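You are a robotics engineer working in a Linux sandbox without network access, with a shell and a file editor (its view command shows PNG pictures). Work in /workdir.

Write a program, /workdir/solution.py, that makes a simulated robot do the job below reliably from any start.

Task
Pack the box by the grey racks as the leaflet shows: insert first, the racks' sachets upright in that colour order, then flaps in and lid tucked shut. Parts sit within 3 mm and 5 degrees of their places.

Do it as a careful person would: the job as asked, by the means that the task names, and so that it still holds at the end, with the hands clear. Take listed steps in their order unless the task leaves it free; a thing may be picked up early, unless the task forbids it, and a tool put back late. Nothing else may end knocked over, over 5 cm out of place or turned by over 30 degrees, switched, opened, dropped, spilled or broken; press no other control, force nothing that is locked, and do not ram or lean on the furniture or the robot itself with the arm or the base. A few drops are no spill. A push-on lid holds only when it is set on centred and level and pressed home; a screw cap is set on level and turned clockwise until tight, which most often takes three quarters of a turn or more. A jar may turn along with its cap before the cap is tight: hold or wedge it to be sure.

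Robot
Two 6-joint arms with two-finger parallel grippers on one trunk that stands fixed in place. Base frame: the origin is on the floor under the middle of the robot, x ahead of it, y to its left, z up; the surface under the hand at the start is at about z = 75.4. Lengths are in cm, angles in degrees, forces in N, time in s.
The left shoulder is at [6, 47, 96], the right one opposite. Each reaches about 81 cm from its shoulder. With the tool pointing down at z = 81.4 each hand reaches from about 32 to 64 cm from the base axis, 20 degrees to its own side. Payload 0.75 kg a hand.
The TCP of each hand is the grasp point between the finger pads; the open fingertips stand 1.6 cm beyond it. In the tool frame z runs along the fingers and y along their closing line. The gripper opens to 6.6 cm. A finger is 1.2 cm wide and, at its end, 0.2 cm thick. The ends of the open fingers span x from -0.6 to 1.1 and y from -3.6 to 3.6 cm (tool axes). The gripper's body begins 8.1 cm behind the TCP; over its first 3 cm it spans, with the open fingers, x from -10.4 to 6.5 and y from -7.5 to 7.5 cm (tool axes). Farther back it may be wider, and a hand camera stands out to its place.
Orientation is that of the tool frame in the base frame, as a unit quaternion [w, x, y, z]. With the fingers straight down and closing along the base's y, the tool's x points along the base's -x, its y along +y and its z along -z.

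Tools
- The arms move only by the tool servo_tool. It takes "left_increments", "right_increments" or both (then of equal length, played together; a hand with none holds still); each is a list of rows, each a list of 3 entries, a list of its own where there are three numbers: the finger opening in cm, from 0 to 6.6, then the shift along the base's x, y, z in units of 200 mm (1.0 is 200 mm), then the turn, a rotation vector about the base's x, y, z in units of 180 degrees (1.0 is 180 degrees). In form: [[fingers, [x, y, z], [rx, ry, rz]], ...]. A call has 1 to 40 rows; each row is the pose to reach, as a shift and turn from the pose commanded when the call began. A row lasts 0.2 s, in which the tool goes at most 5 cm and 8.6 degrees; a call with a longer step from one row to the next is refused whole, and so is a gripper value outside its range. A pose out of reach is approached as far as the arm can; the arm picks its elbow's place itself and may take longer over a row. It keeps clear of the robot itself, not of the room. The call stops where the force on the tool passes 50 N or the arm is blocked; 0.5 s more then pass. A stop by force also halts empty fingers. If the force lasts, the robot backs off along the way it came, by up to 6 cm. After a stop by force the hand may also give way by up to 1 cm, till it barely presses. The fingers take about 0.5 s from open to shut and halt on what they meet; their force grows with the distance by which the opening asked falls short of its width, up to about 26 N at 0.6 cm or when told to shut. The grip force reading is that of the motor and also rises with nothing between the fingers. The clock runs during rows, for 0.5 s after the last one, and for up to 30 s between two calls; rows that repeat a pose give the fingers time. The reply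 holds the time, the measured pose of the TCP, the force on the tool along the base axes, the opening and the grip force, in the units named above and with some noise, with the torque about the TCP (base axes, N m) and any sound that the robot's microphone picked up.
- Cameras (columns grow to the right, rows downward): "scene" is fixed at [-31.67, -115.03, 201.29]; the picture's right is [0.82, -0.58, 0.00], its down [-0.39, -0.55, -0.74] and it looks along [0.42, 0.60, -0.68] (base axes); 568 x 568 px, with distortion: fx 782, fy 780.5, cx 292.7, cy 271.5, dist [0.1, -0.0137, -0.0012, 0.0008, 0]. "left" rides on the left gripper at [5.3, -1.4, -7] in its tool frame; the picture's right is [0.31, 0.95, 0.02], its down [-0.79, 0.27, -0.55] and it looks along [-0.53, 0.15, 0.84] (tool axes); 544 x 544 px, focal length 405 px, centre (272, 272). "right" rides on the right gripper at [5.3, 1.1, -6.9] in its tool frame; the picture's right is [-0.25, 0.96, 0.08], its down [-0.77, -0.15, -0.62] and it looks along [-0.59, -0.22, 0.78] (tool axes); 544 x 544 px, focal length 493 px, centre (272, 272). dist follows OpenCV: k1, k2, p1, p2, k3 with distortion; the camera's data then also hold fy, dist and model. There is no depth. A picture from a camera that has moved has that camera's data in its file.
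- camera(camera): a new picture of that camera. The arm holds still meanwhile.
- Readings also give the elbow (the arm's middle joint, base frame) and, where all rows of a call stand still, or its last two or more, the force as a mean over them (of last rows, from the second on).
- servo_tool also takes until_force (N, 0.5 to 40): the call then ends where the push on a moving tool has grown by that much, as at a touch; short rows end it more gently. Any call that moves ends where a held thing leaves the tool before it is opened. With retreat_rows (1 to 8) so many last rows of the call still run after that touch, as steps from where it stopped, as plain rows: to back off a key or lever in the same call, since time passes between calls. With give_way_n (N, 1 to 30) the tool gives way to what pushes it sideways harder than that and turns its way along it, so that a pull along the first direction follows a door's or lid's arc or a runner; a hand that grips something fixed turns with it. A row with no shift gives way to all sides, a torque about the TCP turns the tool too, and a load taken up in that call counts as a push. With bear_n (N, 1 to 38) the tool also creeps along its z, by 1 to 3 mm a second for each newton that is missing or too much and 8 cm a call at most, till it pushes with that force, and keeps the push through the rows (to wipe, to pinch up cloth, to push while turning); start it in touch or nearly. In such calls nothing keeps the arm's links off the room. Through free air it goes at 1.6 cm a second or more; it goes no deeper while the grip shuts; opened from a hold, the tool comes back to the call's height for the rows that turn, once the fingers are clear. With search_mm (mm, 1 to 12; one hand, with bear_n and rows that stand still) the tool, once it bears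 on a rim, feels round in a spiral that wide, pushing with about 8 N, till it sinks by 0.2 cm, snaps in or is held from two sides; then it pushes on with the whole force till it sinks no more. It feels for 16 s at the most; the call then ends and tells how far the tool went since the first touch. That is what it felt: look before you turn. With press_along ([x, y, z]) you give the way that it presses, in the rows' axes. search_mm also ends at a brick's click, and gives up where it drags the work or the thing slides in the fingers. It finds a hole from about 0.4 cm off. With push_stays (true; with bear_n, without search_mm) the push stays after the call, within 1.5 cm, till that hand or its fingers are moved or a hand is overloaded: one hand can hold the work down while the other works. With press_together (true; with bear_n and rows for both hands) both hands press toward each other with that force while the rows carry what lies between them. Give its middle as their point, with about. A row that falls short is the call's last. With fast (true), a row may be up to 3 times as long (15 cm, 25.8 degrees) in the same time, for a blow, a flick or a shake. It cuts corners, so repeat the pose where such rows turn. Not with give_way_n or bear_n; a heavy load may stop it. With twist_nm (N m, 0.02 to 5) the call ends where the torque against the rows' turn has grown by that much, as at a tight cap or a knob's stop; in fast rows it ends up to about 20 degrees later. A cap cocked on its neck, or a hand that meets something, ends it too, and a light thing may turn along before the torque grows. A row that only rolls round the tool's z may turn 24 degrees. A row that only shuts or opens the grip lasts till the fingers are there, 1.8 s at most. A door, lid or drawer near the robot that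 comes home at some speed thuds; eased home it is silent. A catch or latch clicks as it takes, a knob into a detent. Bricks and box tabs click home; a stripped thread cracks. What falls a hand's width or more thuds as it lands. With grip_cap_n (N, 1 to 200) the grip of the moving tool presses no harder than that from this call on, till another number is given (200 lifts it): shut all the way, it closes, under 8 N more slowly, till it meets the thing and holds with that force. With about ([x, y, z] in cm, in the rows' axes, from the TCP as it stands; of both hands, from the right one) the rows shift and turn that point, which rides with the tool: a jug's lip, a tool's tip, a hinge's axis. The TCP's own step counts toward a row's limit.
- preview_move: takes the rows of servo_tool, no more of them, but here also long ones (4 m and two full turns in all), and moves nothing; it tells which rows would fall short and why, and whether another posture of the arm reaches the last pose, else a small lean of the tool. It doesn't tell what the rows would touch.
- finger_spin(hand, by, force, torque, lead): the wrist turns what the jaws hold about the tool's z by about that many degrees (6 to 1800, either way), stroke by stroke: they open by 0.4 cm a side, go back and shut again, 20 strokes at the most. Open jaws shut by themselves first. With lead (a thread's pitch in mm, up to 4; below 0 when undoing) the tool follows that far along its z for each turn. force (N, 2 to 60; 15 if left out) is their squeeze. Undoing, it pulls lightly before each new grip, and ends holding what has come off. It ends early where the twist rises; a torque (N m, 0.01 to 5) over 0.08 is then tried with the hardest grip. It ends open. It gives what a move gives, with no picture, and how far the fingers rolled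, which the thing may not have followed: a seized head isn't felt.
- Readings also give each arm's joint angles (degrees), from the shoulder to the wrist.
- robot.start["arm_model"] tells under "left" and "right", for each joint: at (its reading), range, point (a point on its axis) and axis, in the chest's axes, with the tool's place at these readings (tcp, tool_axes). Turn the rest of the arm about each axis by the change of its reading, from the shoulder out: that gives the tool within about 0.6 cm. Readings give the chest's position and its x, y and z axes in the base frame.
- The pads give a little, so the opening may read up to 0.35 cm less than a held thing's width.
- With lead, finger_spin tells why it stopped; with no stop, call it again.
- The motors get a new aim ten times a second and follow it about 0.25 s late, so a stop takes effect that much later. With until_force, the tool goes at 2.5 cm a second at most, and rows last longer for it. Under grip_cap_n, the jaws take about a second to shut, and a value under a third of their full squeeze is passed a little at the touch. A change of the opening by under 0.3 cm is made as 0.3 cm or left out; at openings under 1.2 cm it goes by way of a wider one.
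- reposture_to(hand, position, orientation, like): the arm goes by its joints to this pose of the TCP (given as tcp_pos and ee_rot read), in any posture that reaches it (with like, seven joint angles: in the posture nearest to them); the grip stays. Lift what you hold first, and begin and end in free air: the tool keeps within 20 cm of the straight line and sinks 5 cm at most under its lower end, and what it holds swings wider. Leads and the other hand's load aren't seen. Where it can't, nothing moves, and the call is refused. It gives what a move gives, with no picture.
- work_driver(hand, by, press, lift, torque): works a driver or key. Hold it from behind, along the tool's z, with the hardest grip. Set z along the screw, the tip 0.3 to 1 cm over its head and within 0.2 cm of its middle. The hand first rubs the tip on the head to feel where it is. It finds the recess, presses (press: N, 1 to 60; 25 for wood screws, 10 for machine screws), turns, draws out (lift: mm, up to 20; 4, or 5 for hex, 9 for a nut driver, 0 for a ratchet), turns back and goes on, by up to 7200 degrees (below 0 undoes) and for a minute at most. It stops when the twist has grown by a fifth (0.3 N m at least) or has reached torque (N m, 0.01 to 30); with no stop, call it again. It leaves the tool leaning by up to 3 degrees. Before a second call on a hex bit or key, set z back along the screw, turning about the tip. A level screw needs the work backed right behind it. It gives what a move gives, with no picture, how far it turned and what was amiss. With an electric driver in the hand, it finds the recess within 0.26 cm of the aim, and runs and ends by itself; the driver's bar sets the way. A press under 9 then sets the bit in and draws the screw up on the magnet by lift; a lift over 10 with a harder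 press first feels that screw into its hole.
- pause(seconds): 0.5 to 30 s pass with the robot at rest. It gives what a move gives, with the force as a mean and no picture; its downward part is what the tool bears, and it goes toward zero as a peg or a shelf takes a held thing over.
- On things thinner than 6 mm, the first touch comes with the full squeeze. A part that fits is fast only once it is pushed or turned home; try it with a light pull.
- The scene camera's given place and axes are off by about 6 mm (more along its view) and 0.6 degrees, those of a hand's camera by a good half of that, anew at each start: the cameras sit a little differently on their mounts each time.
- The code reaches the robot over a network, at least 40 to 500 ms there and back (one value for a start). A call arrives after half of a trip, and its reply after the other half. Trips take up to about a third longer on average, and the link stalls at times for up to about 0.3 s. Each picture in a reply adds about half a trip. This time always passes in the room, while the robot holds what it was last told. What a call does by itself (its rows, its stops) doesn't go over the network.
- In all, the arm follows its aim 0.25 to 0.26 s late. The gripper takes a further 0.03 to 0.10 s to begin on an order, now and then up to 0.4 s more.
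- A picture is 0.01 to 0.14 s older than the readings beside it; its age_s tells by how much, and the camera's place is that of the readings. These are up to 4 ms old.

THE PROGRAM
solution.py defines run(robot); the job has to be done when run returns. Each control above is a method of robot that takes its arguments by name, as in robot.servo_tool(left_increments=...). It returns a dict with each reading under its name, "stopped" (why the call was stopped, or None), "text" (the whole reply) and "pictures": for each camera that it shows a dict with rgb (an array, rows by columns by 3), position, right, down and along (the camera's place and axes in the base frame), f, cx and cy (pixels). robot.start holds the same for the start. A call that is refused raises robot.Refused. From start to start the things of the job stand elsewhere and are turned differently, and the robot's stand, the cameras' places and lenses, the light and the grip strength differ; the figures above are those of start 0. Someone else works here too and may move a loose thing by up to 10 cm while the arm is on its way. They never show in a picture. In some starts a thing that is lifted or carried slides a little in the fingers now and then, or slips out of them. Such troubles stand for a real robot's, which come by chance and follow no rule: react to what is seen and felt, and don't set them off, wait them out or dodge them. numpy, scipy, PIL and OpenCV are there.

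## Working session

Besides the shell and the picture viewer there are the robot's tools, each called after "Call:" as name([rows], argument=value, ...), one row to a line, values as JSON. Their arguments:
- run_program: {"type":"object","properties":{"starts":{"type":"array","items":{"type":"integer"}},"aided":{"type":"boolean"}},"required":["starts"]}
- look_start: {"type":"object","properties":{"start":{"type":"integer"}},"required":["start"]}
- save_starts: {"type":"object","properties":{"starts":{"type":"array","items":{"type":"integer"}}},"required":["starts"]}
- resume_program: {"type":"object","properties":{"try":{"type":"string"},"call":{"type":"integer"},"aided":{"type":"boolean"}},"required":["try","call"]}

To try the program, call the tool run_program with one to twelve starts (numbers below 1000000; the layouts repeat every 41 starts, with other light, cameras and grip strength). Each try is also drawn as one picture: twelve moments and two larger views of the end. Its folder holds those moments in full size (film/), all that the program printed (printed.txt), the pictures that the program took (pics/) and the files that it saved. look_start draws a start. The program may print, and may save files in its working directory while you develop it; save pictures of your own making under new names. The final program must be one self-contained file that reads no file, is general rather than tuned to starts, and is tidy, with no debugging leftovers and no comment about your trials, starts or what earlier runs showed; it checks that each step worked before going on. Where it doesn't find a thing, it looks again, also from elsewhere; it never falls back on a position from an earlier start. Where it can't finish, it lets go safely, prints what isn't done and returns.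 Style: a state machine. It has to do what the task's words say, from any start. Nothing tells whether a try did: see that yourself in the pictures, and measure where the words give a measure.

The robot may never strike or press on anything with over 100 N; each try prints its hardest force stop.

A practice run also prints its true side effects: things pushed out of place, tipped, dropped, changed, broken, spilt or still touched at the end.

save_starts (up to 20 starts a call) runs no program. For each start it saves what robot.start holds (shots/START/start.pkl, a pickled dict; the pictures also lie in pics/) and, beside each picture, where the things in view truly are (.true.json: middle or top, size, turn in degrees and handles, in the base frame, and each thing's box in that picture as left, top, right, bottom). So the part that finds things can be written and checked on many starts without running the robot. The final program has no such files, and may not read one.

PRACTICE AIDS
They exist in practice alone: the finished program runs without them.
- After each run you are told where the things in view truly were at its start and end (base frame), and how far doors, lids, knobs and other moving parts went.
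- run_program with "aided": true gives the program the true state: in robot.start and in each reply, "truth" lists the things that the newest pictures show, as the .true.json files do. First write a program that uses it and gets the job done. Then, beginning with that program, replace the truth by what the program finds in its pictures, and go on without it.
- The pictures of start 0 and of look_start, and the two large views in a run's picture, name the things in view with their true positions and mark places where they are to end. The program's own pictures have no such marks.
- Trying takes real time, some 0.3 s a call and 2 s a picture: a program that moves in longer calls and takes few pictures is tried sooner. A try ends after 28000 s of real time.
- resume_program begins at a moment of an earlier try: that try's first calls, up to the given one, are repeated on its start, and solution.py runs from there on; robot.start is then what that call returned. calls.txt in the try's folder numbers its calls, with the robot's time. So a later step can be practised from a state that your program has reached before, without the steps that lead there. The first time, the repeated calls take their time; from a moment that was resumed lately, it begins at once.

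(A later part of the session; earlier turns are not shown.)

```bash
cd /workdir && ls && wc src/*.py && cat src/10_geom.py src/20_shapes.py src/40_arms.py
```

```text
dev
out
pics
runs
shots
solution.py
src
start0
   91   289  2128 src/10_geom.py
  153  1018  7162 src/20_shapes.py
  290  1777 14440 src/30_vision.py
  295  1546 13563 src/40_arms.py
  202  1296  9946 src/50_plan.py
  252  1516 13118 src/60_scene.py
  373  1898 20175 src/70_job.py
 1656  9340 80532 total
import itertools
from dataclasses import dataclass
from functools import cached_property

import cv2
import numpy as np
from scipy.optimize import linear_sum_assignment
from scipy.spatial.transform import Rotation

HANDS = ("left", "right")
SIDE = {"left": 1, "right": -1}
OTHER = {"left": "right", "right": "left"}


# ---------------------------------------------------------------- geometry
# A pose is a 4 x 4 matrix. Lengths are in cm and angles in degrees.

def pose(turn=(0, 0, 0), at=(0, 0, 0)):
    """The pose with this rotation vector and this origin."""
    T = np.eye(4)
    T[:3, :3] = cv2.Rodrigues(np.radians(np.asarray(turn, float)))[0]
    T[:3, 3] = at
    return T


def shift(x=0.0, y=0.0, z=0.0):
    return pose(at=(x, y, z))


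def rot_x(angle):
    return pose((angle, 0, 0))


def rot_y(angle):
    return pose((0, angle, 0))


def rot_z(angle):
    return pose((0, 0, angle))


def inv(T):
    return np.linalg.inv(T)


def apply(T, points):
    return np.asarray(points, float) @ T[:3, :3].T + T[:3, 3]


def turn_of(T):
    return Rotation.from_matrix(T[:3, :3]).as_rotvec(degrees=True)


def yaw_of(T):
    """The heading of a pose, taken from its y axis so that pitch doesn't matter."""
    return np.degrees(np.arctan2(-T[0, 1], T[1, 1]))


def wrap(angle, period=360):
    return (angle + period / 2) % period - period / 2


def norm(v):
    return np.linalg.norm(v, axis=-1)


def unit(v):
    return v / (norm(v)[..., None] + 1e-12)


def moved(T, by=(0, 0, 0), turn=(0, 0, 0)):
    """T shifted along the base axes and turned about its own origin."""
    out = pose(turn) @ T
    out[:3, 3] = T[:3, 3] + by
    return out


def gap(A, B):
    """The shift and the turn (base axes) that lead from A to B."""
    return B[:3, 3] - A[:3, 3], turn_of(B @ inv(A))


def pointing(yaw=0.0, pitch=0.0):
    """Fingers down, swung forward by pitch and then turned to the left by yaw."""
    return rot_z(yaw) @ rot_y(180 - pitch)


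def read_pose(reply, hand):
    w, x, y, z = reply[hand + "_ee_rot"]
    return pose(Rotation.from_quat([x, y, z, w]).as_rotvec(degrees=True), reply[hand + "_tcp_pos"])


# ---------------------------------------------------------------- the things' shapes
# Sizes are nominal: the common scale of box, insert, racks and sachets is measured.
# Box axes: origin in the middle of its foot, x toward the lid's hinge, y to the left.

BOX_X, BOX_Y, BOX_Z = 5.2, 6.98, 6.6
LID_HINGE = np.array([5.21, 0.0, 6.75])
LID_LENGTH, TUCK_LENGTH, FLAP_LENGTH = 10.17, 1.93, 2.5
LID_OPEN, TUCK_OPEN, FLAP_OPEN = 115.0, 37.0, 118.0
RIB_PITCH, RIB_X, RIB_TOP = 1.268, 2.2, 2.7
INSERT_X, INSERT_Y = 4.88, 6.69
SACHET_X, SACHET_HEIGHT = 4.62, 5.9
RACK_FLOOR, RACK_PITCH, SEAT_FLOOR = 0.82, 3.09, 0.35
HUES = {"red": 1, "orange": 23, "yellow": 48, "green": 105, "purple": -78}
LEAFLET_Y, LEAFLET_TOP, LEAFLET_LEAN = 21.2, 30.6, 15.0
LEAFLET_CELL, LEAFLET_ROWS = 10.3, (27.5, 18.5, 9.55)


class Shape:
    """Straight edges to look for, and the parallelograms that may hide them."""

    def __init__(self, edges, faces=(), step=0.4):
        self.edges = edges = np.asarray(edges, float)
        span = edges[:, 1] - edges[:, 0]
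        counts = np.maximum(1, np.rint(norm(span) / step)).astype(int)
        self.edge = np.repeat(np.arange(len(edges)), counts)
        part = np.concatenate([(np.arange(n) + 0.5) / n for n in counts])
        self.points = edges[self.edge, 0] + part[:, None] * span[self.edge]
        self.along = unit(span)[self.edge]
        self.faces = faces = np.asarray(faces, float).reshape(-1, 3, 3)
        u, v = faces[:, 1] - faces[:, 0], faces[:, 2] - faces[:, 0]
        self.corners = faces[:, 0]
        self.to_face = np.linalg.inv(np.stack([u, v, unit(np.cross(u, v))], 2))

    def hides(self, points, eye):
        a = np.einsum("fij,nfj->nfi", self.to_face, points[:, None] - self.corners)
        b = np.einsum("fij,fj->fi", self.to_face, eye - self.corners)
        beyond = (a[..., 2] * b[:, 2] < 0) & (np.abs(a[..., 2]) > 0.07)
        hit = a[..., :2] + a[..., 2:] / (a[..., 2:] - b[:, 2:] + 1e-12) * (b[:, :2] - a[..., :2])
        return (beyond & ((hit > 0) & (hit < 1)).all(-1)).any(1)


def both_sides(items):
    items = np.asarray(items, float)
    return list(items) + list(items * [1, -1, 1])


def lid_pose(angle):
    """Axes of the lid in the box: origin on the hinge, the lid lying along -x."""
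    return pose((0, angle, 0), LID_HINGE)


def tuck_pose(angle, bend):
    """Axes of the tuck flap in the box: origin on its crease, the flap lying along -x."""
    return lid_pose(angle) @ pose((0, -bend, 0), (-LID_LENGTH, 0, 0))


def flap_parts(side, angle):
    y = side * (BOX_Y - FLAP_LENGTH * np.cos(np.radians(angle)))
    z = BOX_Z + FLAP_LENGTH * np.sin(np.radians(angle))
    a, b, c, d = [-4.32, side * BOX_Y, 6.55], [-3.85, y, z], [4.52, y, z], [4.92, side * BOX_Y, 6.55]
    return [[a, b], [b, c], [c, d]], [[a, d, [a[0], y, z]]]


def lid_parts(angle, bend):
    hinge = LID_HINGE + [0, 6.88, 0]
    crease, tip, far = apply(tuck_pose(angle, bend), [[0, 6.9, 0], [-TUCK_LENGTH, 5.8, 0], [-TUCK_LENGTH, 6.9, 0]])
    flip = np.array([1, -1, 1])
    return (both_sides([[hinge, crease]]) + [[crease, crease * flip], [tip, tip * flip]],
            [[hinge, hinge * flip, crease], [crease, crease * flip, far]])


BOX_WALLS = [np.multiply(wall, [BOX_X * side, BOX_Y * side, BOX_Z]) for side in (1, -1)
             for wall in ([[1, -1, 0], [1, 1, 0], [1, -1, 1]], [[-1, 1, 0], [1, 1, 0], [-1, 1, 1]])]


def box_shape(empty=False, lid=(LID_OPEN, TUCK_OPEN), flaps=(FLAP_OPEN, FLAP_OPEN)):
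    """The box; a lid or flaps given as None are left out."""
    x, y, z = BOX_X, BOX_Y, BOX_Z
    edges = [[[-5.12, -y, z], [-5.12, y, z]], [[x, -y, 6.7], [x, y, 6.7]], [[-x, -y, 0], [-x, y, 0]]]
    edges += both_sides([[[-x, y, 6.55], [x, y, 6.55]], [[-x, y, 0], [-5.12, y, z]], [[x, y, 0], [x, y, z]],
                         [[-x, y + 0.08, 0.05], [x, y + 0.08, 0.05]]])
    faces = list(BOX_WALLS)
    if empty:
        edges += [[[x, -y, 0.1], [x, y, 0.1]]] + both_sides([[[-x, y - 0.08, 0.15], [x, y - 0.08, 0.15]]])
    parts = [flap_parts(side, angle) for side, angle in zip((1, -1), flaps or ())]
    for more_edges, more_faces in parts + ([lid_parts(*lid)] if lid else []):
        edges += more_edges
        faces += more_faces
    return Shape(edges, faces)


def insert_shape(in_box=False):
    edges, faces = [], []
    for y, s in itertools.product(RIB_PITCH * np.arange(-5, 6), (1, -1)):
        top, flank, x = y + s * 0.11, y + s * 0.275, RIB_X
        edges += [[[-x, top, RIB_TOP], [x, top, RIB_TOP]], [[-x, flank, 2.39], [x, flank, 2.39]]]
        edges += [[[end, flank, 0.3], [end, flank, 2.39]] for end in (x, -x)]
        faces += [[[-x - 0.02, flank, 0], [x + 0.02, flank, 0], [-x - 0.02, flank, 2.39]],
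                  [[-x, flank, 2.39], [x, flank, 2.39], [-x, top, RIB_TOP]]]
    for x in (INSERT_X, -INSERT_X):
        edges += [[[x, -INSERT_Y, 0.05], [x, INSERT_Y, 0.05]]]
        edges += both_sides([[[x, INSERT_Y, 0.05], [np.sign(x) * RIB_X, INSERT_Y, 0.05]]])
    return Shape(edges, faces + (BOX_WALLS if in_box else []), 0.5)


def on_leaflet(points):
    """Points on the leaflet's face, given as (to the left, up), in the axes of its foot."""
    return apply(rot_y(LEAFLET_LEAN), np.insert(np.asarray(points, float), 0, 0, axis=-1))


def leaflet_shape():
    edges = [[[left, 0.8], [left, LEAFLET_ROWS[0]]] for left in LEAFLET_CELL * np.arange(-1, 2)]
    edges += [[[left, 0], [left, LEAFLET_TOP]] for left in (LEAFLET_Y, -LEAFLET_Y)]
    edges += [[[20.5, up], [-20.5, up]] for up in (0, LEAFLET_TOP) + LEAFLET_ROWS]
    return Shape(on_leaflet(edges), step=0.8)


def rack_seat(slot):
    """A sachet's pose in its rack. A sachet's origin is the middle of its top edge."""
    return shift(0, (2 - slot) * RACK_PITCH, RACK_FLOOR + SACHET_HEIGHT)


def box_seat(slot):
    return shift(0, (4.5 - slot) * RIB_PITCH, SEAT_FLOOR + SACHET_HEIGHT)


def finger_shape(opening):
    """The fingers' outline in tool axes, running so that the finger is always on the same side."""
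    edges = np.array([[[1.203, 1.189, -0.6], [0.757, 0.231, 1.6]],
                      [[0.757, 0, 1.6], [-0.211, 0, 1.6]],
                      [[-0.211, 0, 1.6], [-1.502, 0.357, -2.0]]]) + [0, opening / 2, 0]
    return Shape(list(edges) + list(edges[:, ::-1] * [1, -1, 1]), step=0.15)


# Two convex pieces of a finger, from its gripping face outward (tool axes).
FINGER_PIECES = (
    [[0.76, 0, 1.6], [0.76, 0.23, 1.6], [-0.21, 0, 1.6], [1.85, 0.1, -3.7], [1.85, 2.55, -3.7], [-2.1, 0.5, -3.7]],
    [[1.9, 0.2, -3.4], [1.9, 3.2, -3.4], [-2.1, 0.5, -3.7], [2.4, 0.4, -6.5], [2.4, 3.6, -6.5], [-3.3, 0.85, -7.0]],
)

EMPTY_BOX = box_shape(empty=True)
OPEN_BOX = box_shape()
BOX_AND_LID = box_shape(flaps=None)
BOX_BODY = box_shape(lid=None, flaps=None)
INSERT = insert_shape()
RIBS = insert_shape(in_box=True)

LEAFLET = leaflet_shape()

# Where the repeating edges of insert and leaflet would go on, had they been counted wrongly.
PAST_INSERT = Shape(both_sides([[[-RIB_X, y, RIB_TOP], [RIB_X, y, RIB_TOP]] for y in 6 * RIB_PITCH + np.array([-0.1, 0.2])]))
PAST_LEAFLET = Shape(both_sides(on_leaflet([[[23, up], [30, up]] for up in (0,) + LEAFLET_ROWS])), step=1.5)

# ---------------------------------------------------------------- the robot

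class Trouble(Exception):
    """A step did not work."""


class Arm:
    """One arm's kinematics, its readings and the play that friction gives its joints."""

    JOINTS = [0, 1, 3, 4, 5, 6]

    def __init__(self, start, hand):
        model = start["arm_model"][hand]
        chest = pose(Rotation.from_matrix(np.transpose(start["chest axes"])).as_rotvec(degrees=True),
                     start["chest position"])
        self.hand = hand
        self.home = np.array(model["at"])[self.JOINTS]
        self.range = np.array(model["range"])[self.JOINTS]
        self.points = apply(chest, model["point"])[self.JOINTS]
        self.axes = unit(np.array(model["axis"])[self.JOINTS] @ chest[:3, :3].T)
        self.tool = chest @ pose(Rotation.from_matrix(np.transpose(model["tool_axes"])).as_rotvec(degrees=True),
                                 model["tcp"])
        self.shoulder, elbow, wrist = self.points[[1, 2, 4]]
        self.span = norm(elbow - self.shoulder) + norm(wrist - elbow)
        self.wrist = apply(inv(self.tool), wrist)
        self.lead = np.zeros(6)
        self.opening = float(np.clip(start[hand + "_gripper_width"], 0, 6.6))
        self.mount = None
        self.read(start)

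    def read(self, reply):
        """Take the joint angles from a reply, sharpened by the finer reading of the tool's pose."""
        joints = np.array(reply[self.hand + "_joint angles"])[self.JOINTS]
        T, J = self.forward(joints, slopes=True)
        weights = np.array([50, 50, 50, 8, 8, 8])
        A = np.vstack([J * weights[:, None], 20 * np.eye(6)])
        b = np.r_[np.concatenate(gap(T, read_pose(reply, self.hand))) * weights, np.zeros(6)]
        self.joints = joints + np.linalg.lstsq(A, b, rcond=None)[0]
        self.width = reply[self.hand + "_gripper_width"]
        self.reading = read_pose(reply, self.hand)

    def forward(self, joints, slopes=False):
        T, axes, points = np.eye(4), [], []
        for axis, point, angle in zip(self.axes, self.points, joints - self.home):
            axes.append(T[:3, :3] @ axis)
            points.append(apply(T, point))
            link = pose(axis * angle)
            link[:3, 3] = point - link[:3, :3] @ point
            T = T @ link
        T = T @ self.tool
        if not slopes:
            return T
        return T, np.hstack([np.radians(np.cross(axes, T[:3, 3] - points)), axes]).T

    def inverse(self, goal, joints):
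        """The joint angles near the given ones that reach the goal, or None."""
        weights = np.array([1, 1, 1, 0.3, 0.3, 0.3])
        for _ in range(40):
            T, J = self.forward(joints, slopes=True)
            error, J = np.concatenate(gap(T, goal)) * weights, J * weights[:, None]
            if norm(error) < 0.003:
                return joints
            step = np.linalg.solve(J.T @ J + 1e-5 * np.eye(6), J.T @ error)
            joints = np.clip(joints + step * min(1, 15 / np.abs(step).max()), self.range[:, 0] + 3, self.range[:, 1] - 3)
        return None

    def slack_in_reach(self, T):
        """How much farther the wrist could be from the shoulder."""
        return self.span - norm(apply(T, self.wrist) - self.shoulder)

    def play(self, T):
        """How far each joint's aim must lead before it moves; the shoulder's grows with its load."""
        out = norm((apply(T, self.wrist) - self.shoulder)[:2])
        return np.array([0.07, max(0.4, 0.0235 * out), 0.42, 0.3, 0.22, 0.05])

    def aims(self, path):
        """Aims that lead each joint through the path of joint angles in spite of its play."""
        at, lead, aims = self.joints, self.lead, []
        for joints in path:
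            step = joints - at
            goes = (np.abs(step) > 0.08) | (step * lead > 1e-4)
            lead = np.where(goes, np.sign(step) * self.play(self.forward(joints)), lead)
            if not aims and np.abs(lead - self.lead).max() > 0.5:
                aims.append(at + lead)
            at = np.where(goes, joints, at)
            aims.append(at + lead)
        return aims, lead


class World:
    """A Kalman filter over the arms' errors, the table's height, the scale and the things' places."""

    WOBBLE = np.array([0.07, 0.07, 0.05, 0.2, 0.2, 0.2])
    THINGS = ("box", "insert")

    def __init__(self, arms):
        self.arms = arms
        priors = {"table": ([75.2], [1.0]), "scale": ([1.0], [0.025])}
        for hand in HANDS:
            priors[hand, "joints"] = np.zeros(6), [0.6, 1.0, 1.2, 1.5, 2.5, 3.5]
            priors[hand, "base"] = np.zeros(3), [0.3, 0.3, 0.3]
            priors[hand, "wobble"] = np.zeros(6), self.WOBBLE
        for name in self.THINGS:
            priors[name] = np.zeros(3), [1, 1, 1]
        ends = np.cumsum([len(mean) for mean, _ in priors.values()])
        self.part = {key: slice(end - len(priors[key][0]), end) for key, end in zip(priors, ends)}
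        self.x = np.concatenate([mean for mean, _ in priors.values()])
        self.P = spread(*np.concatenate([sigma for _, sigma in priors.values()]))

    @property
    def scale(self):
        return self.x[self.part["scale"]][0]

    @property
    def table(self):
        return self.x[self.part["table"]][0]

    def thing(self, name, x=None):
        x = self.x if x is None else x
        px, py, yaw = x[self.part[name]]
        return pose((0, 0, yaw), (px, py, x[self.part["table"]][0]))

    def hand(self, hand, joints=None, x=None):
        """The true pose of a hand's tool."""
        x, arm = self.x if x is None else x, self.arms[hand]
        T = arm.forward((arm.joints if joints is None else joints) + x[self.part[hand, "joints"]])
        wobble = x[self.part[hand, "wobble"]]
        return moved(T, x[self.part[hand, "base"]] + wobble[:3], wobble[3:])

    def joints_for(self, hand, T, near):
        """The joint readings at which a hand is truly at T, or None."""
        offsets, base, wobble = (self.x[self.part[hand, key]] for key in ("joints", "base", "wobble"))
        joints = self.arms[hand].inverse(moved(T, -base - wobble[:3], -wobble[3:]), near + offsets)
        return None if joints is None else joints - offsets

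    def camera(self, picture, x=None):
        return self.hand(picture.hand, picture.joints, x) @ self.arms[picture.hand].mount

    def view(self, picture, T, x=None):
        """The pose T in a picture's camera axes, in nominal lengths."""
        x = self.x if x is None else x
        seen = inv(self.camera(picture, x)) @ T
        seen[:3, 3] /= x[self.part["scale"]][0]
        return seen

    def unview(self, picture, seen):
        T = seen.copy()
        T[:3, 3] *= self.scale
        return self.camera(picture) @ T

    def fade(self, key, keep, sigmas):
        part = self.part[key]
        self.P[part, :] *= keep
        self.P[:, part] *= keep
        self.P[part, part] += spread(*sigmas)

    def hand_went(self, hand, distance):
        keep = np.exp(-distance / 25)
        self.x[self.part[hand, "wobble"]] *= keep
        self.fade((hand, "wobble"), keep, self.WOBBLE * np.sqrt(1 - keep ** 2))

    def put(self, name, T, doubt):
        """Take a thing to be about at T, whatever was known of it."""
        self.x[self.part[name]] = T[0, 3], T[1, 3], yaw_of(T)
        self.fade(name, 0, (doubt, doubt, 5 * doubt))

    def loosen(self, name, doubt):
        self.fade(name, 1, (doubt, doubt, 5 * doubt))

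    def expect(self, name, picture):
        """A thing's expected pose in a picture, its slopes by the state and its covariance."""
        expected = self.view(picture, self.thing(name))
        A = np.zeros((6, len(self.x)))
        for key in ("table", "scale", name, *((picture.hand, k) for k in ("joints", "base", "wobble"))):
            for i in range(len(self.x))[self.part[key]]:
                x = self.x.copy()
                x[i] += 1e-3
                A[:, i] = difference(expected, self.view(picture, self.thing(name, x), x)) / 1e-3
        return expected, A, A @ self.P @ A.T + spread(0.03, 0.03, 0.04, 0.2, 0.2, 0.1)

    def measure(self, name, picture, shape, least=0.6, widths=(8, 5, 3, 2, 1.2), start=None):
        """Fit a thing in a picture and learn from it if the fit is good. Gives the fit, or None."""
        expected, A, cov = self.expect(name, picture)
        fit = fit_shape(picture, shape, expected, cov, widths, start)
        if fit.support < least or fit.change @ np.linalg.solve(cov, fit.change) > 60:
            return None
        gain = self.P @ A.T @ np.linalg.inv(cov)
        self.x += gain @ fit.change
        self.P -= gain @ (cov - fit.cov) @ gain.T
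        self.P = (self.P + self.P.T) / 2
        return fit


class Rig:
    """Moves the hands to true poses and takes their pictures."""

    def __init__(self, robot):
        self.robot = robot
        self.arms = {hand: Arm(robot.start, hand) for hand in HANDS}
        self.world = World(self.arms)

    def look(self, hand):
        arm = self.arms[hand]
        raw = self.robot.camera(camera=hand)["pictures"][hand]
        picture = Picture(raw, hand, arm.joints)
        if arm.mount is None:
            axes = Rotation.from_matrix(np.column_stack([raw["right"], raw["down"], raw["along"]]))
            given = inv(arm.reading) @ pose(axes.as_rotvec(degrees=True), raw["position"])
            arm.mount = camera_on_hand(picture, given, arm.width)
            if arm.mount is None:
                raise Trouble(f"the {hand} camera doesn't show its fingers")
        for piece in FINGER_PIECES:
            for corners in both_sides([np.add(piece, [0, arm.width / 2, 0])]):
                picture.cover(apply(inv(arm.mount), corners))
        return picture

    def path(self, hand, poses, speed):
        """Joint angles, one set a row, along straight lines through the poses; None if out of reach."""
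        here, joints, path = self.world.hand(hand), self.arms[hand].joints, []
        for goal in poses:
            by, turn = gap(here, goal)
            rows = int(np.ceil(max(norm(by) / (0.2 * speed), norm(turn) / min(7.0, 0.6 * speed + 1), 1e-6)))
            for part in np.arange(1, rows + 1) / rows:
                joints = self.world.joints_for(hand, moved(here, part * by, part * turn), joints)
                if joints is None:
                    return None
                path.append(joints)
            here = goal
        return path

    def go(self, hand, *poses, **how):
        return self.go_both({hand: poses}, **how)

    def go_both(self, routes, speed=16.0, opening=None, rest=1, touching=False, **options):
        """Take each hand through its poses. Gives the reason if the robot stopped early."""
        aimed, leads, before = {}, {}, {}
        for hand, poses in routes.items():
            arm, path = self.arms[hand], self.path(hand, poses, speed)
            if path is None:
                raise Trouble(f"a place is out of the {hand} hand's reach")
            aims, leads[hand] = arm.aims(path)
            aimed[hand] = self.within_row_limits(arm, [arm.joints + arm.lead] + aims)
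            before[hand] = arm.joints
            arm.opening = arm.opening if opening is None else float(opening)
        length = max(len(aims) for aims in aimed.values()) + rest
        stopped = None
        for first in range(0, length - 1, 40):
            rows = {}
            for hand, aims in aimed.items():
                arm = self.arms[hand]
                base, *goals = [arm.forward(aims[min(i, len(aims) - 1)]) for i in range(first, min(first + 41, length))]
                rows[hand + "_increments"] = [[arm.opening, (by / 20).tolist(), (turn / 180).tolist()]
                                              for by, turn in (gap(base, goal) for goal in goals)]
            reply = self.robot.servo_tool(**rows, **options)
            for arm in self.arms.values():
                arm.read(reply)
            stopped = reply["stopped"]
            if stopped:
                break
        for hand, aims in aimed.items():
            arm = self.arms[hand]
            behind, play = aims[-1] - arm.joints, arm.play(arm.reading)
            went = np.abs(arm.joints - before[hand])
            if stopped:
                arm.lead = np.zeros(6)
            elif touching:
                arm.lead = behind
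            else:
                slid = (went > 0.15) & (behind * leads[hand] > 0) | (np.ptp(aims, axis=0) > 2 * play + 1)
                arm.lead = np.where(slid, leads[hand], behind).clip(-play, play)
            self.world.hand_went(hand, went.max())
        return stopped

    @staticmethod
    def within_row_limits(arm, aims):
        out = aims[:1]
        for a, b in zip(aims, aims[1:]):
            by, turn = gap(arm.forward(a), arm.forward(b))
            out += list(np.linspace(a, b, int(max(norm(by) / 4.6, norm(turn) / 8.0, np.abs(b - a).max() / 15)) + 2)[1:])
        return out

    def settle(self, hand, goal, within=0.08, height=0.15):
        """Correct a hand until it stands at the goal. Gives what is left of the way."""
        for tries_left in (3, 2, 1, 0):
            by, turn = gap(self.world.hand(hand), goal)
            if not tries_left or norm(by[:2]) < within and abs(by[2]) < height and norm(turn) < 10 * within:
                return by
            self.go(hand, goal, speed=5, rest=0)

    def grip(self, hand, opening, **options):
        """Work the fingers with the arm at rest. Gives the opening that they reach."""
        self.go(hand, opening=opening, rest=3, touching=True, **options)
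        return self.arms[hand].width
```

```bash
cd /workdir && cat src/70_job.py
```

```text
# ---------------------------------------------------------------- the job

GRIP_CAP = 9


class Job:
    """The state machine. Each state is a method that gives the name of the next one."""

    def __init__(self, robot):
        self.rig = Rig(robot)
        self.world, self.scene = self.rig.world, Scene(self.rig)
        self.sachet = self.grip = None

    def move(self, hand, *poses, **how):
        stopped = self.rig.go(hand, *poses, **how)
        if stopped:
            raise Trouble(f"the {hand} hand was stopped: {stopped}")

    def planner(self):
        scene = self.scene
        front = min(scene.where(rack)[0, 3] for rack in scene.racks.values()) - 4
        return Planner(self.rig.arms, self.world.scale, scene.leaflet_block(), scene.part_blocks(headroom=9), front)

    def insert_top(self):
        T = self.world.thing("insert")
        return pose((0, 0, wrap(yaw_of(T) + 25, 180) - 25), T[:3, 3] + (0, 0, RIB_TOP * self.world.scale))

    def seat(self, sachet):
        """The pose in which a sachet is to end."""
        x, y, _ = self.scene.insert_in_box[:3, 3]
        return self.scene.in_box(pose((0, 0, yaw_of(self.scene.insert_in_box)), (x / 2, y, 0)) @ box_seat(sachet.slot))

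    def survey(self):
        scene = self.scene
        self.rig.go_both({hand: [shift(27, SIDE[hand] * 21, 106) @ pointing(0, -8)] for hand in HANDS}, opening=6.6)
        for hand in HANDS:
            scene.find_rack(hand)
        order = scene.read_leaflet()
        left, right = (scene.where(scene.racks[hand])[:3, 3] for hand in HANDS)
        first = scene.find("box", HANDS[::-1], (left + right) / 2 + (7, 0, 0))
        for hand in (first, OTHER[first]):
            scene.locate("box", hand, 26, -SIDE[hand] * 10, -8)
            scene.locate("box", hand, 27, -SIDE[hand] * 65, 22)
            scene.park(hand)
        scene.find("insert", ["left"], left + (14, 0, 0))
        scene.sachets = scene.find_sachets("left") + scene.find_sachets("right")
        for sachet, colour in zip(scene.sachets, name_colours([sachet.hue for sachet in scene.sachets], 2)):
            sachet.colour = colour
        scene.sachets.sort(key=lambda sachet: order.index(sachet.colour))
        for slot, sachet in enumerate(scene.sachets):
            sachet.slot = slot
        note(order, [s.colour[0] + s.hand[0] for s in scene.sachets])  #D
        return "place_box"

    def place_box(self):
        """Slide the box to where both hands reach into it."""
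        scene, scale = self.scene, self.world.scale
        moves = [(sachet.hand, scene.top_of(sachet), scaled(box_seat(sachet.slot), scale))
                 for sachet in scene.sachets if not sachet.packed]
        if "insert" in scene.known:
            moves.append(("left", self.insert_top(), shift(z=RIB_TOP)))
        plan = self.planner().place_for(scene.box, moves)
        if plan:
            hand, route = plan
            note('  plan', hand, route[-1][:2, 3], float(yaw_of(route[-1])))  #D
            before = scene.box
            scene.park(OTHER[hand])
            if norm(gap(before, scene.locate("box", hand))[0]) > 1:
                return "place_box"
            grips = [wall_grip(T, scale, hand) for T in [scene.box] + route]
            scene.travel(hand, moved(grips[0], (0, 0, 5)), opening=3)
            self.move(hand, grips[0], speed=6)
            self.rig.settle(hand, grips[0], 0.3, 0.2)
            self.rig.grip(hand, 0, grip_cap_n=GRIP_CAP)
            self.move(hand, *[moved(T, (0, 0, 0.3)) for T in grips], speed=6)
            self.move(hand, grips[-1], speed=4)
            self.rig.grip(hand, 3)
            self.move(hand, moved(grips[-1], (0, 0, 6)))
            self.world.put("box", route[-1], 1)
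            scene.locate("box", hand)
            scene.park(hand)
        return "next_part"

    def next_part(self):
        if self.scene.insert_in_box is None:
            return "take_insert"
        self.sachet = next((sachet for sachet in self.scene.sachets if not sachet.packed), None)
        return "take_sachet" if self.sachet else "fold_flaps"

    def take_insert(self):
        """Grip the insert across its five middle ribs."""
        scene, world, scale = self.scene, self.world, self.world.scale
        scene.locate("insert", "left", 24, yaw_of(self.insert_top()))
        pitch, _ = self.planner().pitch_for("left", self.insert_top(), scene.in_box(shift(z=RIB_TOP)), scene.box)
        span = (4 * RIB_PITCH + 0.55) * scale
        scene.travel("left", tips_at(self.insert_top() @ shift(-2.5), 0, pitch, -2.5), opening=span + 0.35)
        if not world.measure("insert", scene.look("left"), INSERT, 0.65, (12, 8, 5, 3, 2)):
            raise Trouble("the insert isn't under the hand")
        above = tips_at(self.insert_top(), 0, pitch, -0.7)
        self.move("left", above, speed=5)
        self.rig.settle("left", above)
        self.move("left", tips_at(self.insert_top(), 0, pitch, RIB_BITE), speed=3)
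        width = self.rig.grip("left", 0, grip_cap_n=GRIP_CAP)
        note('  width', float(width), float(span))  #D
        if abs(width - span + 0.1) > 0.45:
            raise Trouble("the fingers missed the insert's ribs")
        self.grip = inv(world.hand("left")) @ self.insert_top() @ shift(z=-RIB_TOP * scale)
        scene.known.discard("insert")
        scene.loads["left"] = placed(self.grip, balls_at(lattice(np.linspace(-5, 5, 4), np.linspace(-6.8, 6.8, 5), 0)))
        self.move("left", moved(world.hand("left"), (0, 0, 10.5)), speed=8)
        return "set_insert"

    def watch(self, hand, T, tool):
        """Turn a hand's camera on the pose T from the box's side, clear of the other hand at the pose tool."""
        avoid = [block(shift(*ball[:3]), (0, 0, -8), (0, 0, 3), ball[3]) for ball in placed(tool, BODY_BALLS)]
        views = [(distance, yaw_of(self.scene.box) - SIDE[hand] * heading, pitch)
                 for heading in (82, 70, 58, 46, 35) for pitch in (32, 22) for distance in (26, 30)]
        self.scene.face(hand, T[:3, 3], views, avoid)

    def set_insert(self):
        scene, world = self.scene, self.world

        def holding(height, back=0.0):
            return scene.in_box(shift(back, 0, height)) @ inv(self.grip)

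        self.watch("right", scene.in_box(shift(z=7.5)), holding(7.5))
        if not scene.spot("box", scene.look("right"), 12):
            raise Trouble("the box can't be seen")
        scene.travel("left", holding(10.5))
        for height in (9.4, 7.4):
            self.move("left", holding(height), speed=5)
            self.rig.settle("left", holding(height))
            for hand, doubt in (("left", spread(0.2, 0.15, 0.2, 1, 3, 1)), ("right", spread(0.15, 0.05, 0.15, 0.5, 1, 0.5))):
                picture = scene.look(hand)
                fit = fit_shape(picture, INSERT, world.view(picture, world.hand("left") @ self.grip), doubt, (6, 4, 3, 2, 1.5))
                note('  held', hand, float(fit.support), fit.change); mark(picture, fit.pose, INSERT)  #D
                picture.cover(apply(fit.pose, np.vstack([lattice([-INSERT_X, INSERT_X], [-INSERT_Y, INSERT_Y], 0),
                                                         lattice([-RIB_X, RIB_X], [-INSERT_Y, INSERT_Y], RIB_TOP)])))
                scene.spot("box", picture)
                if fit.support > 0.6:
                    self.grip = inv(world.hand("left")) @ world.unview(picture, fit.pose)
                elif hand == "left":
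                    raise Trouble("the insert isn't in the hand")
            compare(self, 'insert', world.hand("left") @ self.grip @ shift(z=1.35))  #D
        self.rig.settle("left", holding(7.3, 0.12))
        self.move("left", holding(5.8, 0.12), holding(4), holding(0.3), speed=3)
        self.rig.settle("left", holding(0.25), 0.15)
        scene.look("right"); compare(self, 'insert', world.hand("left") @ self.grip @ shift(z=1.35))  #D
        self.rig.grip("left", (4 * RIB_PITCH + 0.55) * world.scale + 0.4)
        scene.loads["left"] = np.zeros((0, 4))
        self.move("left", moved(world.hand("left"), (0, 0, 2)), speed=3, rest=0)
        self.move("left", moved(world.hand("left"), (0, 0, 8)))
        return "check_insert"

    def check_insert(self):
        scene, world = self.scene, self.world
        scene.shapes["box"] = OPEN_BOX
        scene.face("left", scene.in_box(shift(z=4))[:3, 3],
                   itertools.product((24, 27, 21), [yaw_of(scene.box)], (-15, -8, 0)))
        picture = scene.look("left")
        world.loosen("box", 0.2)
        if not scene.spot("box", picture, 12):
            raise Trouble("the box can't be seen")
        floor = world.view(picture, scene.in_box(shift(z=0.1)))
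        fit = fit_shape(picture, RIBS, floor, spread(0.15, 0.15, 0.1, 0.5, 0.5, 1), (4, 3, 2, 1.2))
        note('  insert in box', float(fit.support), fit.change); mark(picture, fit.pose, RIBS)  #D
        compare(self, 'insert', world.unview(picture, fit.pose) @ shift(z=1.35))  #D
        if fit.support < 0.6:
            raise Trouble("the insert doesn't lie in the box")
        scene.insert_in_box = nudged(np.eye(4), fit.change * [1, 1, 0, 0, 0, 1])
        return "next_part"

    def sight_sachet(self, sachet, views, spans):
        scene, hand = self.scene, sachet.hand
        top = scene.top_of(sachet)
        scene.face(hand, top[:3, 3] - (0, 0, 1), [(d, yaw_of(top) + heading, p) for d, heading, p in views])
        picture = scene.look(hand)
        T, quality = search_sachet(picture, sachet.hue, self.world.view(picture, top), spans)
        note('  sight', float(quality), difference(self.world.view(picture, top), T)); mark(picture, T)  #D
        if quality < 0.2:
            raise Trouble(f"a {sachet.colour} sachet isn't where it was")
        sachet.sighting = Sighting(hand, picture.joints, T)

    def take_sachet(self):
        scene, world, sachet, hand = self.scene, self.world, self.sachet, self.sachet.hand
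        pitch, _ = self.planner().pitch_for(hand, scene.top_of(sachet), self.seat(sachet), scene.box)
        if norm(gap(world.hand(OTHER[hand]), scene.box)[0][:2]) < 14:
            scene.park(OTHER[hand])
        slants = [(d, SIDE[hand] * heading, 8) for heading in (-55, -40, 55) for d in (22, 26)]
        self.sight_sachet(sachet, slants, (2, 1.2, 0, 0, 0, 6))
        self.sight_sachet(sachet, itertools.product((17, 21, 25), [-SIDE[hand] * 15], (5, 15)), (0, 0.9, 0, 0, 0, 4))
        hover = moved(self.seat(sachet), (0, 0, SACHET_HOVER))
        self.watch(OTHER[hand], hover @ shift(z=-4.5), tips_at(hover, 0, pitch, SACHET_BITE))
        top = scene.top_of(sachet)
        scene.travel(hand, tips_at(top, 0, pitch, -2.5), opening=2)
        self.move(hand, tips_at(top, 0, pitch, -0.6), speed=5, rest=0)
        self.move(hand, tips_at(top, 0, pitch, SACHET_BITE), speed=4)
        self.rig.settle(hand, tips_at(top, 0, pitch, SACHET_BITE), 0.12, 0.2)
        width = self.rig.grip(hand, 0, grip_cap_n=GRIP_CAP)
        note('  pitch', pitch, 'width', float(width))  #D
        self.grip, sachet.in_rack = inv(world.hand(hand)) @ top, False
        scene.loads[hand] = placed(self.grip, balls_at(lattice(np.linspace(-4.7, 4.7, 5), 0, [0, -3, -6]), 0.2))
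        self.move(hand, moved(world.hand(hand), (0, 0, 3)), speed=5, rest=0)
        self.move(hand, moved(world.hand(hand), (0, 0, SACHET_CARRY - 3.8)), speed=12, rest=0)
        return "set_sachet"

    def sight_slot(self, sachet):
        """Let the hand that holds a sachet see the box and the free ribs for itself."""
        scene, world = self.scene, self.world
        picture = scene.look(sachet.hand)
        body = lattice([-SACHET_X, SACHET_X], [-0.4, 0.4], [0, -SACHET_HEIGHT])
        for T in [world.hand(sachet.hand) @ self.grip] + [self.seat(other) for other in scene.sachets if other.packed]:
            picture.cover(apply(world.view(picture, T), body))
        ribs = scene.insert_in_box @ shift(z=0.1)
        shape = Shape([*OPEN_BOX.edges, *apply(ribs, INSERT.edges)], [*OPEN_BOX.faces, *apply(ribs, INSERT.faces)])
        world.measure("box", picture, shape, 0.5, (10, 7, 5, 3, 2))

    def set_sachet(self):
        scene, world, sachet, hand = self.scene, self.world, self.sachet, self.sachet.hand

        def holding(height):
            return moved(self.seat(sachet), (0, 0, height)) @ inv(self.grip)

        scene.travel(hand, holding(SACHET_CARRY), speed=12)
        for _ in range(3):
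            self.move(hand, holding(SACHET_HOVER), speed=5)
            picture = scene.look(OTHER[hand])
            held = world.view(picture, world.hand(hand) @ self.grip)
            T, quality = search_sachet(picture, sachet.hue, held, (2, 0, 1.2, 0, 12, 0), SACHET_HEIGHT)
            note('  held', float(quality), difference(held, T)); mark(picture, T)  #D
            if quality < 0.2:
                raise Trouble(f"the {sachet.colour} sachet isn't in the hand")
            picture.cover(apply(T, lattice([-SACHET_X, SACHET_X], 0, [0, -SACHET_HEIGHT])))
            if not scene.spot("box", picture, 12):
                raise Trouble("the box can't be seen")
            change = difference(world.hand(hand) @ self.grip, world.unview(picture, T)) * [1, 0, 1, 0, 1, 0]
            self.grip = nudged(self.grip, change)
            compare(self, 'sachet', world.hand(hand) @ self.grip @ shift(z=-2.95 * world.scale))  #D
            if norm(change[:3]) < 0.8 and abs(change[4]) < 3:
                break
        self.rig.settle(hand, holding(SACHET_HOVER - 0.3), 0.15, 0.3)
        self.sight_slot(sachet)
        self.move(hand, holding(3.2), speed=5)
        self.sight_slot(sachet); trace(self, 'above')  #D
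        self.rig.settle(hand, holding(3.1), 0.08, 0.3)
        trace(self, 'settled')  #D
        drop = 0.1 + 1.3 * norm(world.hand(hand)[:2, 2])
        self.move(hand, holding(drop + 0.1), speed=3)
        trace(self, 'low')  #D
        self.rig.settle(hand, holding(drop), 0.08, 0.2)
        trace(self, 'settled')  #D
        self.rig.grip(hand, 0.7)
        trace(self, 'open')  #D
        scene.loads[hand] = np.zeros((0, 4))
        self.move(hand, moved(world.hand(hand), (0, 0, 2)), speed=4, rest=0)
        self.move(hand, moved(world.hand(hand), (0, 0, 5)), rest=0)
        return "check_sachet"

    def check_sachet(self):
        scene, world, sachet, hand = self.scene, self.world, self.sachet, self.sachet.hand
        world.loosen("box", 0.05)
        picture = scene.look(OTHER[hand])
        scene.spot("box", picture, 12)
        seat = world.view(picture, self.seat(sachet))
        T, quality = search_sachet(picture, sachet.hue, seat, (0.6, 0.5, 0, 0, 0, 0), 1.0)
        note('  seated', float(quality), difference(seat, T)); mark(picture, T)  #D
        compare(self, 'sachet', self.seat(sachet) @ shift(z=-2.95 * world.scale))  #D
        sachet.packed = True
        return "next_part"

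    def push(self, hand, *poses, speed=2.5, **how):
        """Move in touch with the box, going on where the robot takes a card that springs away for a lost load."""
        for _ in range(4):
            if not self.rig.go(hand, *poses, speed=speed, touching=True, **how):
                tell(self, hand)  #D
                return
            here = self.world.hand(hand)
            poses = poses[np.argmin([norm(gap(here, T)[0]) for T in poses]):]
        raise Trouble(f"the {hand} hand can't get on")

    def fold_flaps(self):
        scene = self.scene
        for hand in HANDS:
            scene.park(OTHER[hand])
            closing = Closing(scene.locate("box", hand, 24, yaw_of(scene.box), -12), self.world.scale)
            sachets(self)  #D
            sweep = closing.flap_sweep(hand)
            scene.travel(hand, closing.flap(hand, 10, 11), sweep[0], opening=0)
            scene.shapes["box"] = BOX_AND_LID
            self.push(hand, *sweep[1:])
            self.push(hand, closing.flap(hand, 5.7, 9), closing.flap(hand, 8, 13), speed=6)
        return "check_flaps"

    def check_flaps(self):
        scene = self.scene
        scene.park("right")
        scene.locate("box", "left", 26, yaw_of(scene.box), 0)
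        picture = scene.look("left")
        angles = np.arange(10, 130, 3)
        for side in (1, -1):
            support = [edge_support(picture, Shape(flap_parts(side, angle)[0], step=0.2), self.world.view(picture, scene.box))
                       for angle in angles]
            note('  flap', angles[np.argmax(support)], np.array(support[::2]))  #D
        return "lower_lid"

    def lower_lid(self):
        """Draw the lid forward while both flaps are held in, then crease its hinge."""
        scene, closing = self.scene, Closing(self.scene.box, self.world.scale)
        scene.travel("left", moved(closing.hook(127, y=12), (0, 0, 3)), opening=6.6)
        scene.travel("right", closing.flap("right", 7.5, 11), opening=0)
        self.push("right", *closing.flap_sweep("right")[1:])
        scene.shapes["box"] = BOX_BODY
        self.push("left", closing.hook(127), closing.hook(100), closing.hook(82, 6.5), closing.drawing(6.6, 27, 8.6), speed=6)
        self.push("left", closing.drawing(6.6, 27))
        for opening, lean in ((5.8, 33), (5.0, 36)):
            self.push("left", closing.drawing(opening, lean), opening=opening)
        self.push("right", closing.flap("right", 5.7, 7.5), closing.flap("right", 10, 8.5), closing.over_lid(11, 14), speed=6)
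        self.push("left", closing.drawing(4, 35), opening=4)
        self.push("right", closing.over_lid(5, 14), closing.over_lid(5, 12.3), speed=6)
        self.push("left", closing.drawing(4, 35, 7.3), closing.drawing(4, 35, 8, 10), speed=4)
        self.push("left", closing.drawing(4, 5, 14, 17), speed=16)
        self.push("right", closing.over_lid(5, 7.7), speed=4)
        self.push("right", closing.over_lid(5, 14), speed=6)
        scene.lid = 30
        return "check_lid"

    def check_lid(self):
        scene, world = self.scene, self.world
        views = [(distance, yaw_of(scene.box) + heading, 15) for heading in (30, 15, 0) for distance in (24, 27, 30)]
        scene.face("right", scene.in_box(shift(-2, 0, 5))[:3, 3], views)
        picture = scene.look("right")
        world.loosen("box", 0.4)
        scene.spot("box", picture, 12)
        angles = np.arange(0, 50)
        support = [edge_support(picture, Shape(lid_parts(angle, TUCK_OPEN)[0][:3]), world.view(picture, scene.box))
                   for angle in angles]
        note('  lid', angles[np.argmax(support)], np.array(support[:36]))  #D
        sachets(self)  #D
        return "tuck_lid" if scene.lid else "done"

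    def tuck_lid(self):
        """Bend the tuck flap against a backstop, lead it inside the front wall and press the lid home."""
        scene, closing = self.scene, Closing(self.scene.box, self.world.scale)
        scene.travel("right", closing.shoehorn(-7.3, 14, 12), opening=TUCK_OPENING * self.world.scale)
        self.push("right", closing.shoehorn(-7.3, 7.9, 12), speed=5)
        yaw = self.planner().backstop_yaw(scene.box)
        scene.travel("left", closing.backstop(yaw, 2, 6, 5), opening=0)
        self.move("left", closing.backstop(yaw, 1.5), speed=8)
        self.rig.settle("left", closing.backstop(yaw, 0.7), 0.2, 0.25)
        self.push("left", closing.backstop(yaw, -0.2))
        for stage in ((-6.3, 7.85, 12), (-5.5, 7.75, 17), (-4.7, 7.55, 20), (-4.6, 6.0, 26), (-4.6, 5.7, 19), (-4.6, 5.7, 12),
                      (-4.8, 6.0, 7), (-5.2, 7.1, -2)):
            self.push("right", closing.shoehorn(*stage), speed=3)
        self.push("right", closing.shoehorn(-5, 8.5, 0))
        self.push("left", closing.backstop(yaw, 1.5), closing.backstop(yaw, 2, 10, 5), speed=6)
        self.push("right", closing.shoehorn(-4, 8.5, 4), closing.shoehorn(-4, 6.5, 4))
        self.push("right", closing.shoehorn(-4, 5.5, 4))  #D
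        self.push("right", closing.shoehorn(-4, 4.5, 4))
        self.push("right", closing.shoehorn(-4, 12, 4), speed=6)
        scene.lid = 0
        return "check_lid"

    def run(self, state="survey"):
        while state != "done":
            snapshot(self, state)  #D
            state = getattr(self, state)()
        snapshot(self, state)  #D


def run(robot):
    Job(robot).run()
```

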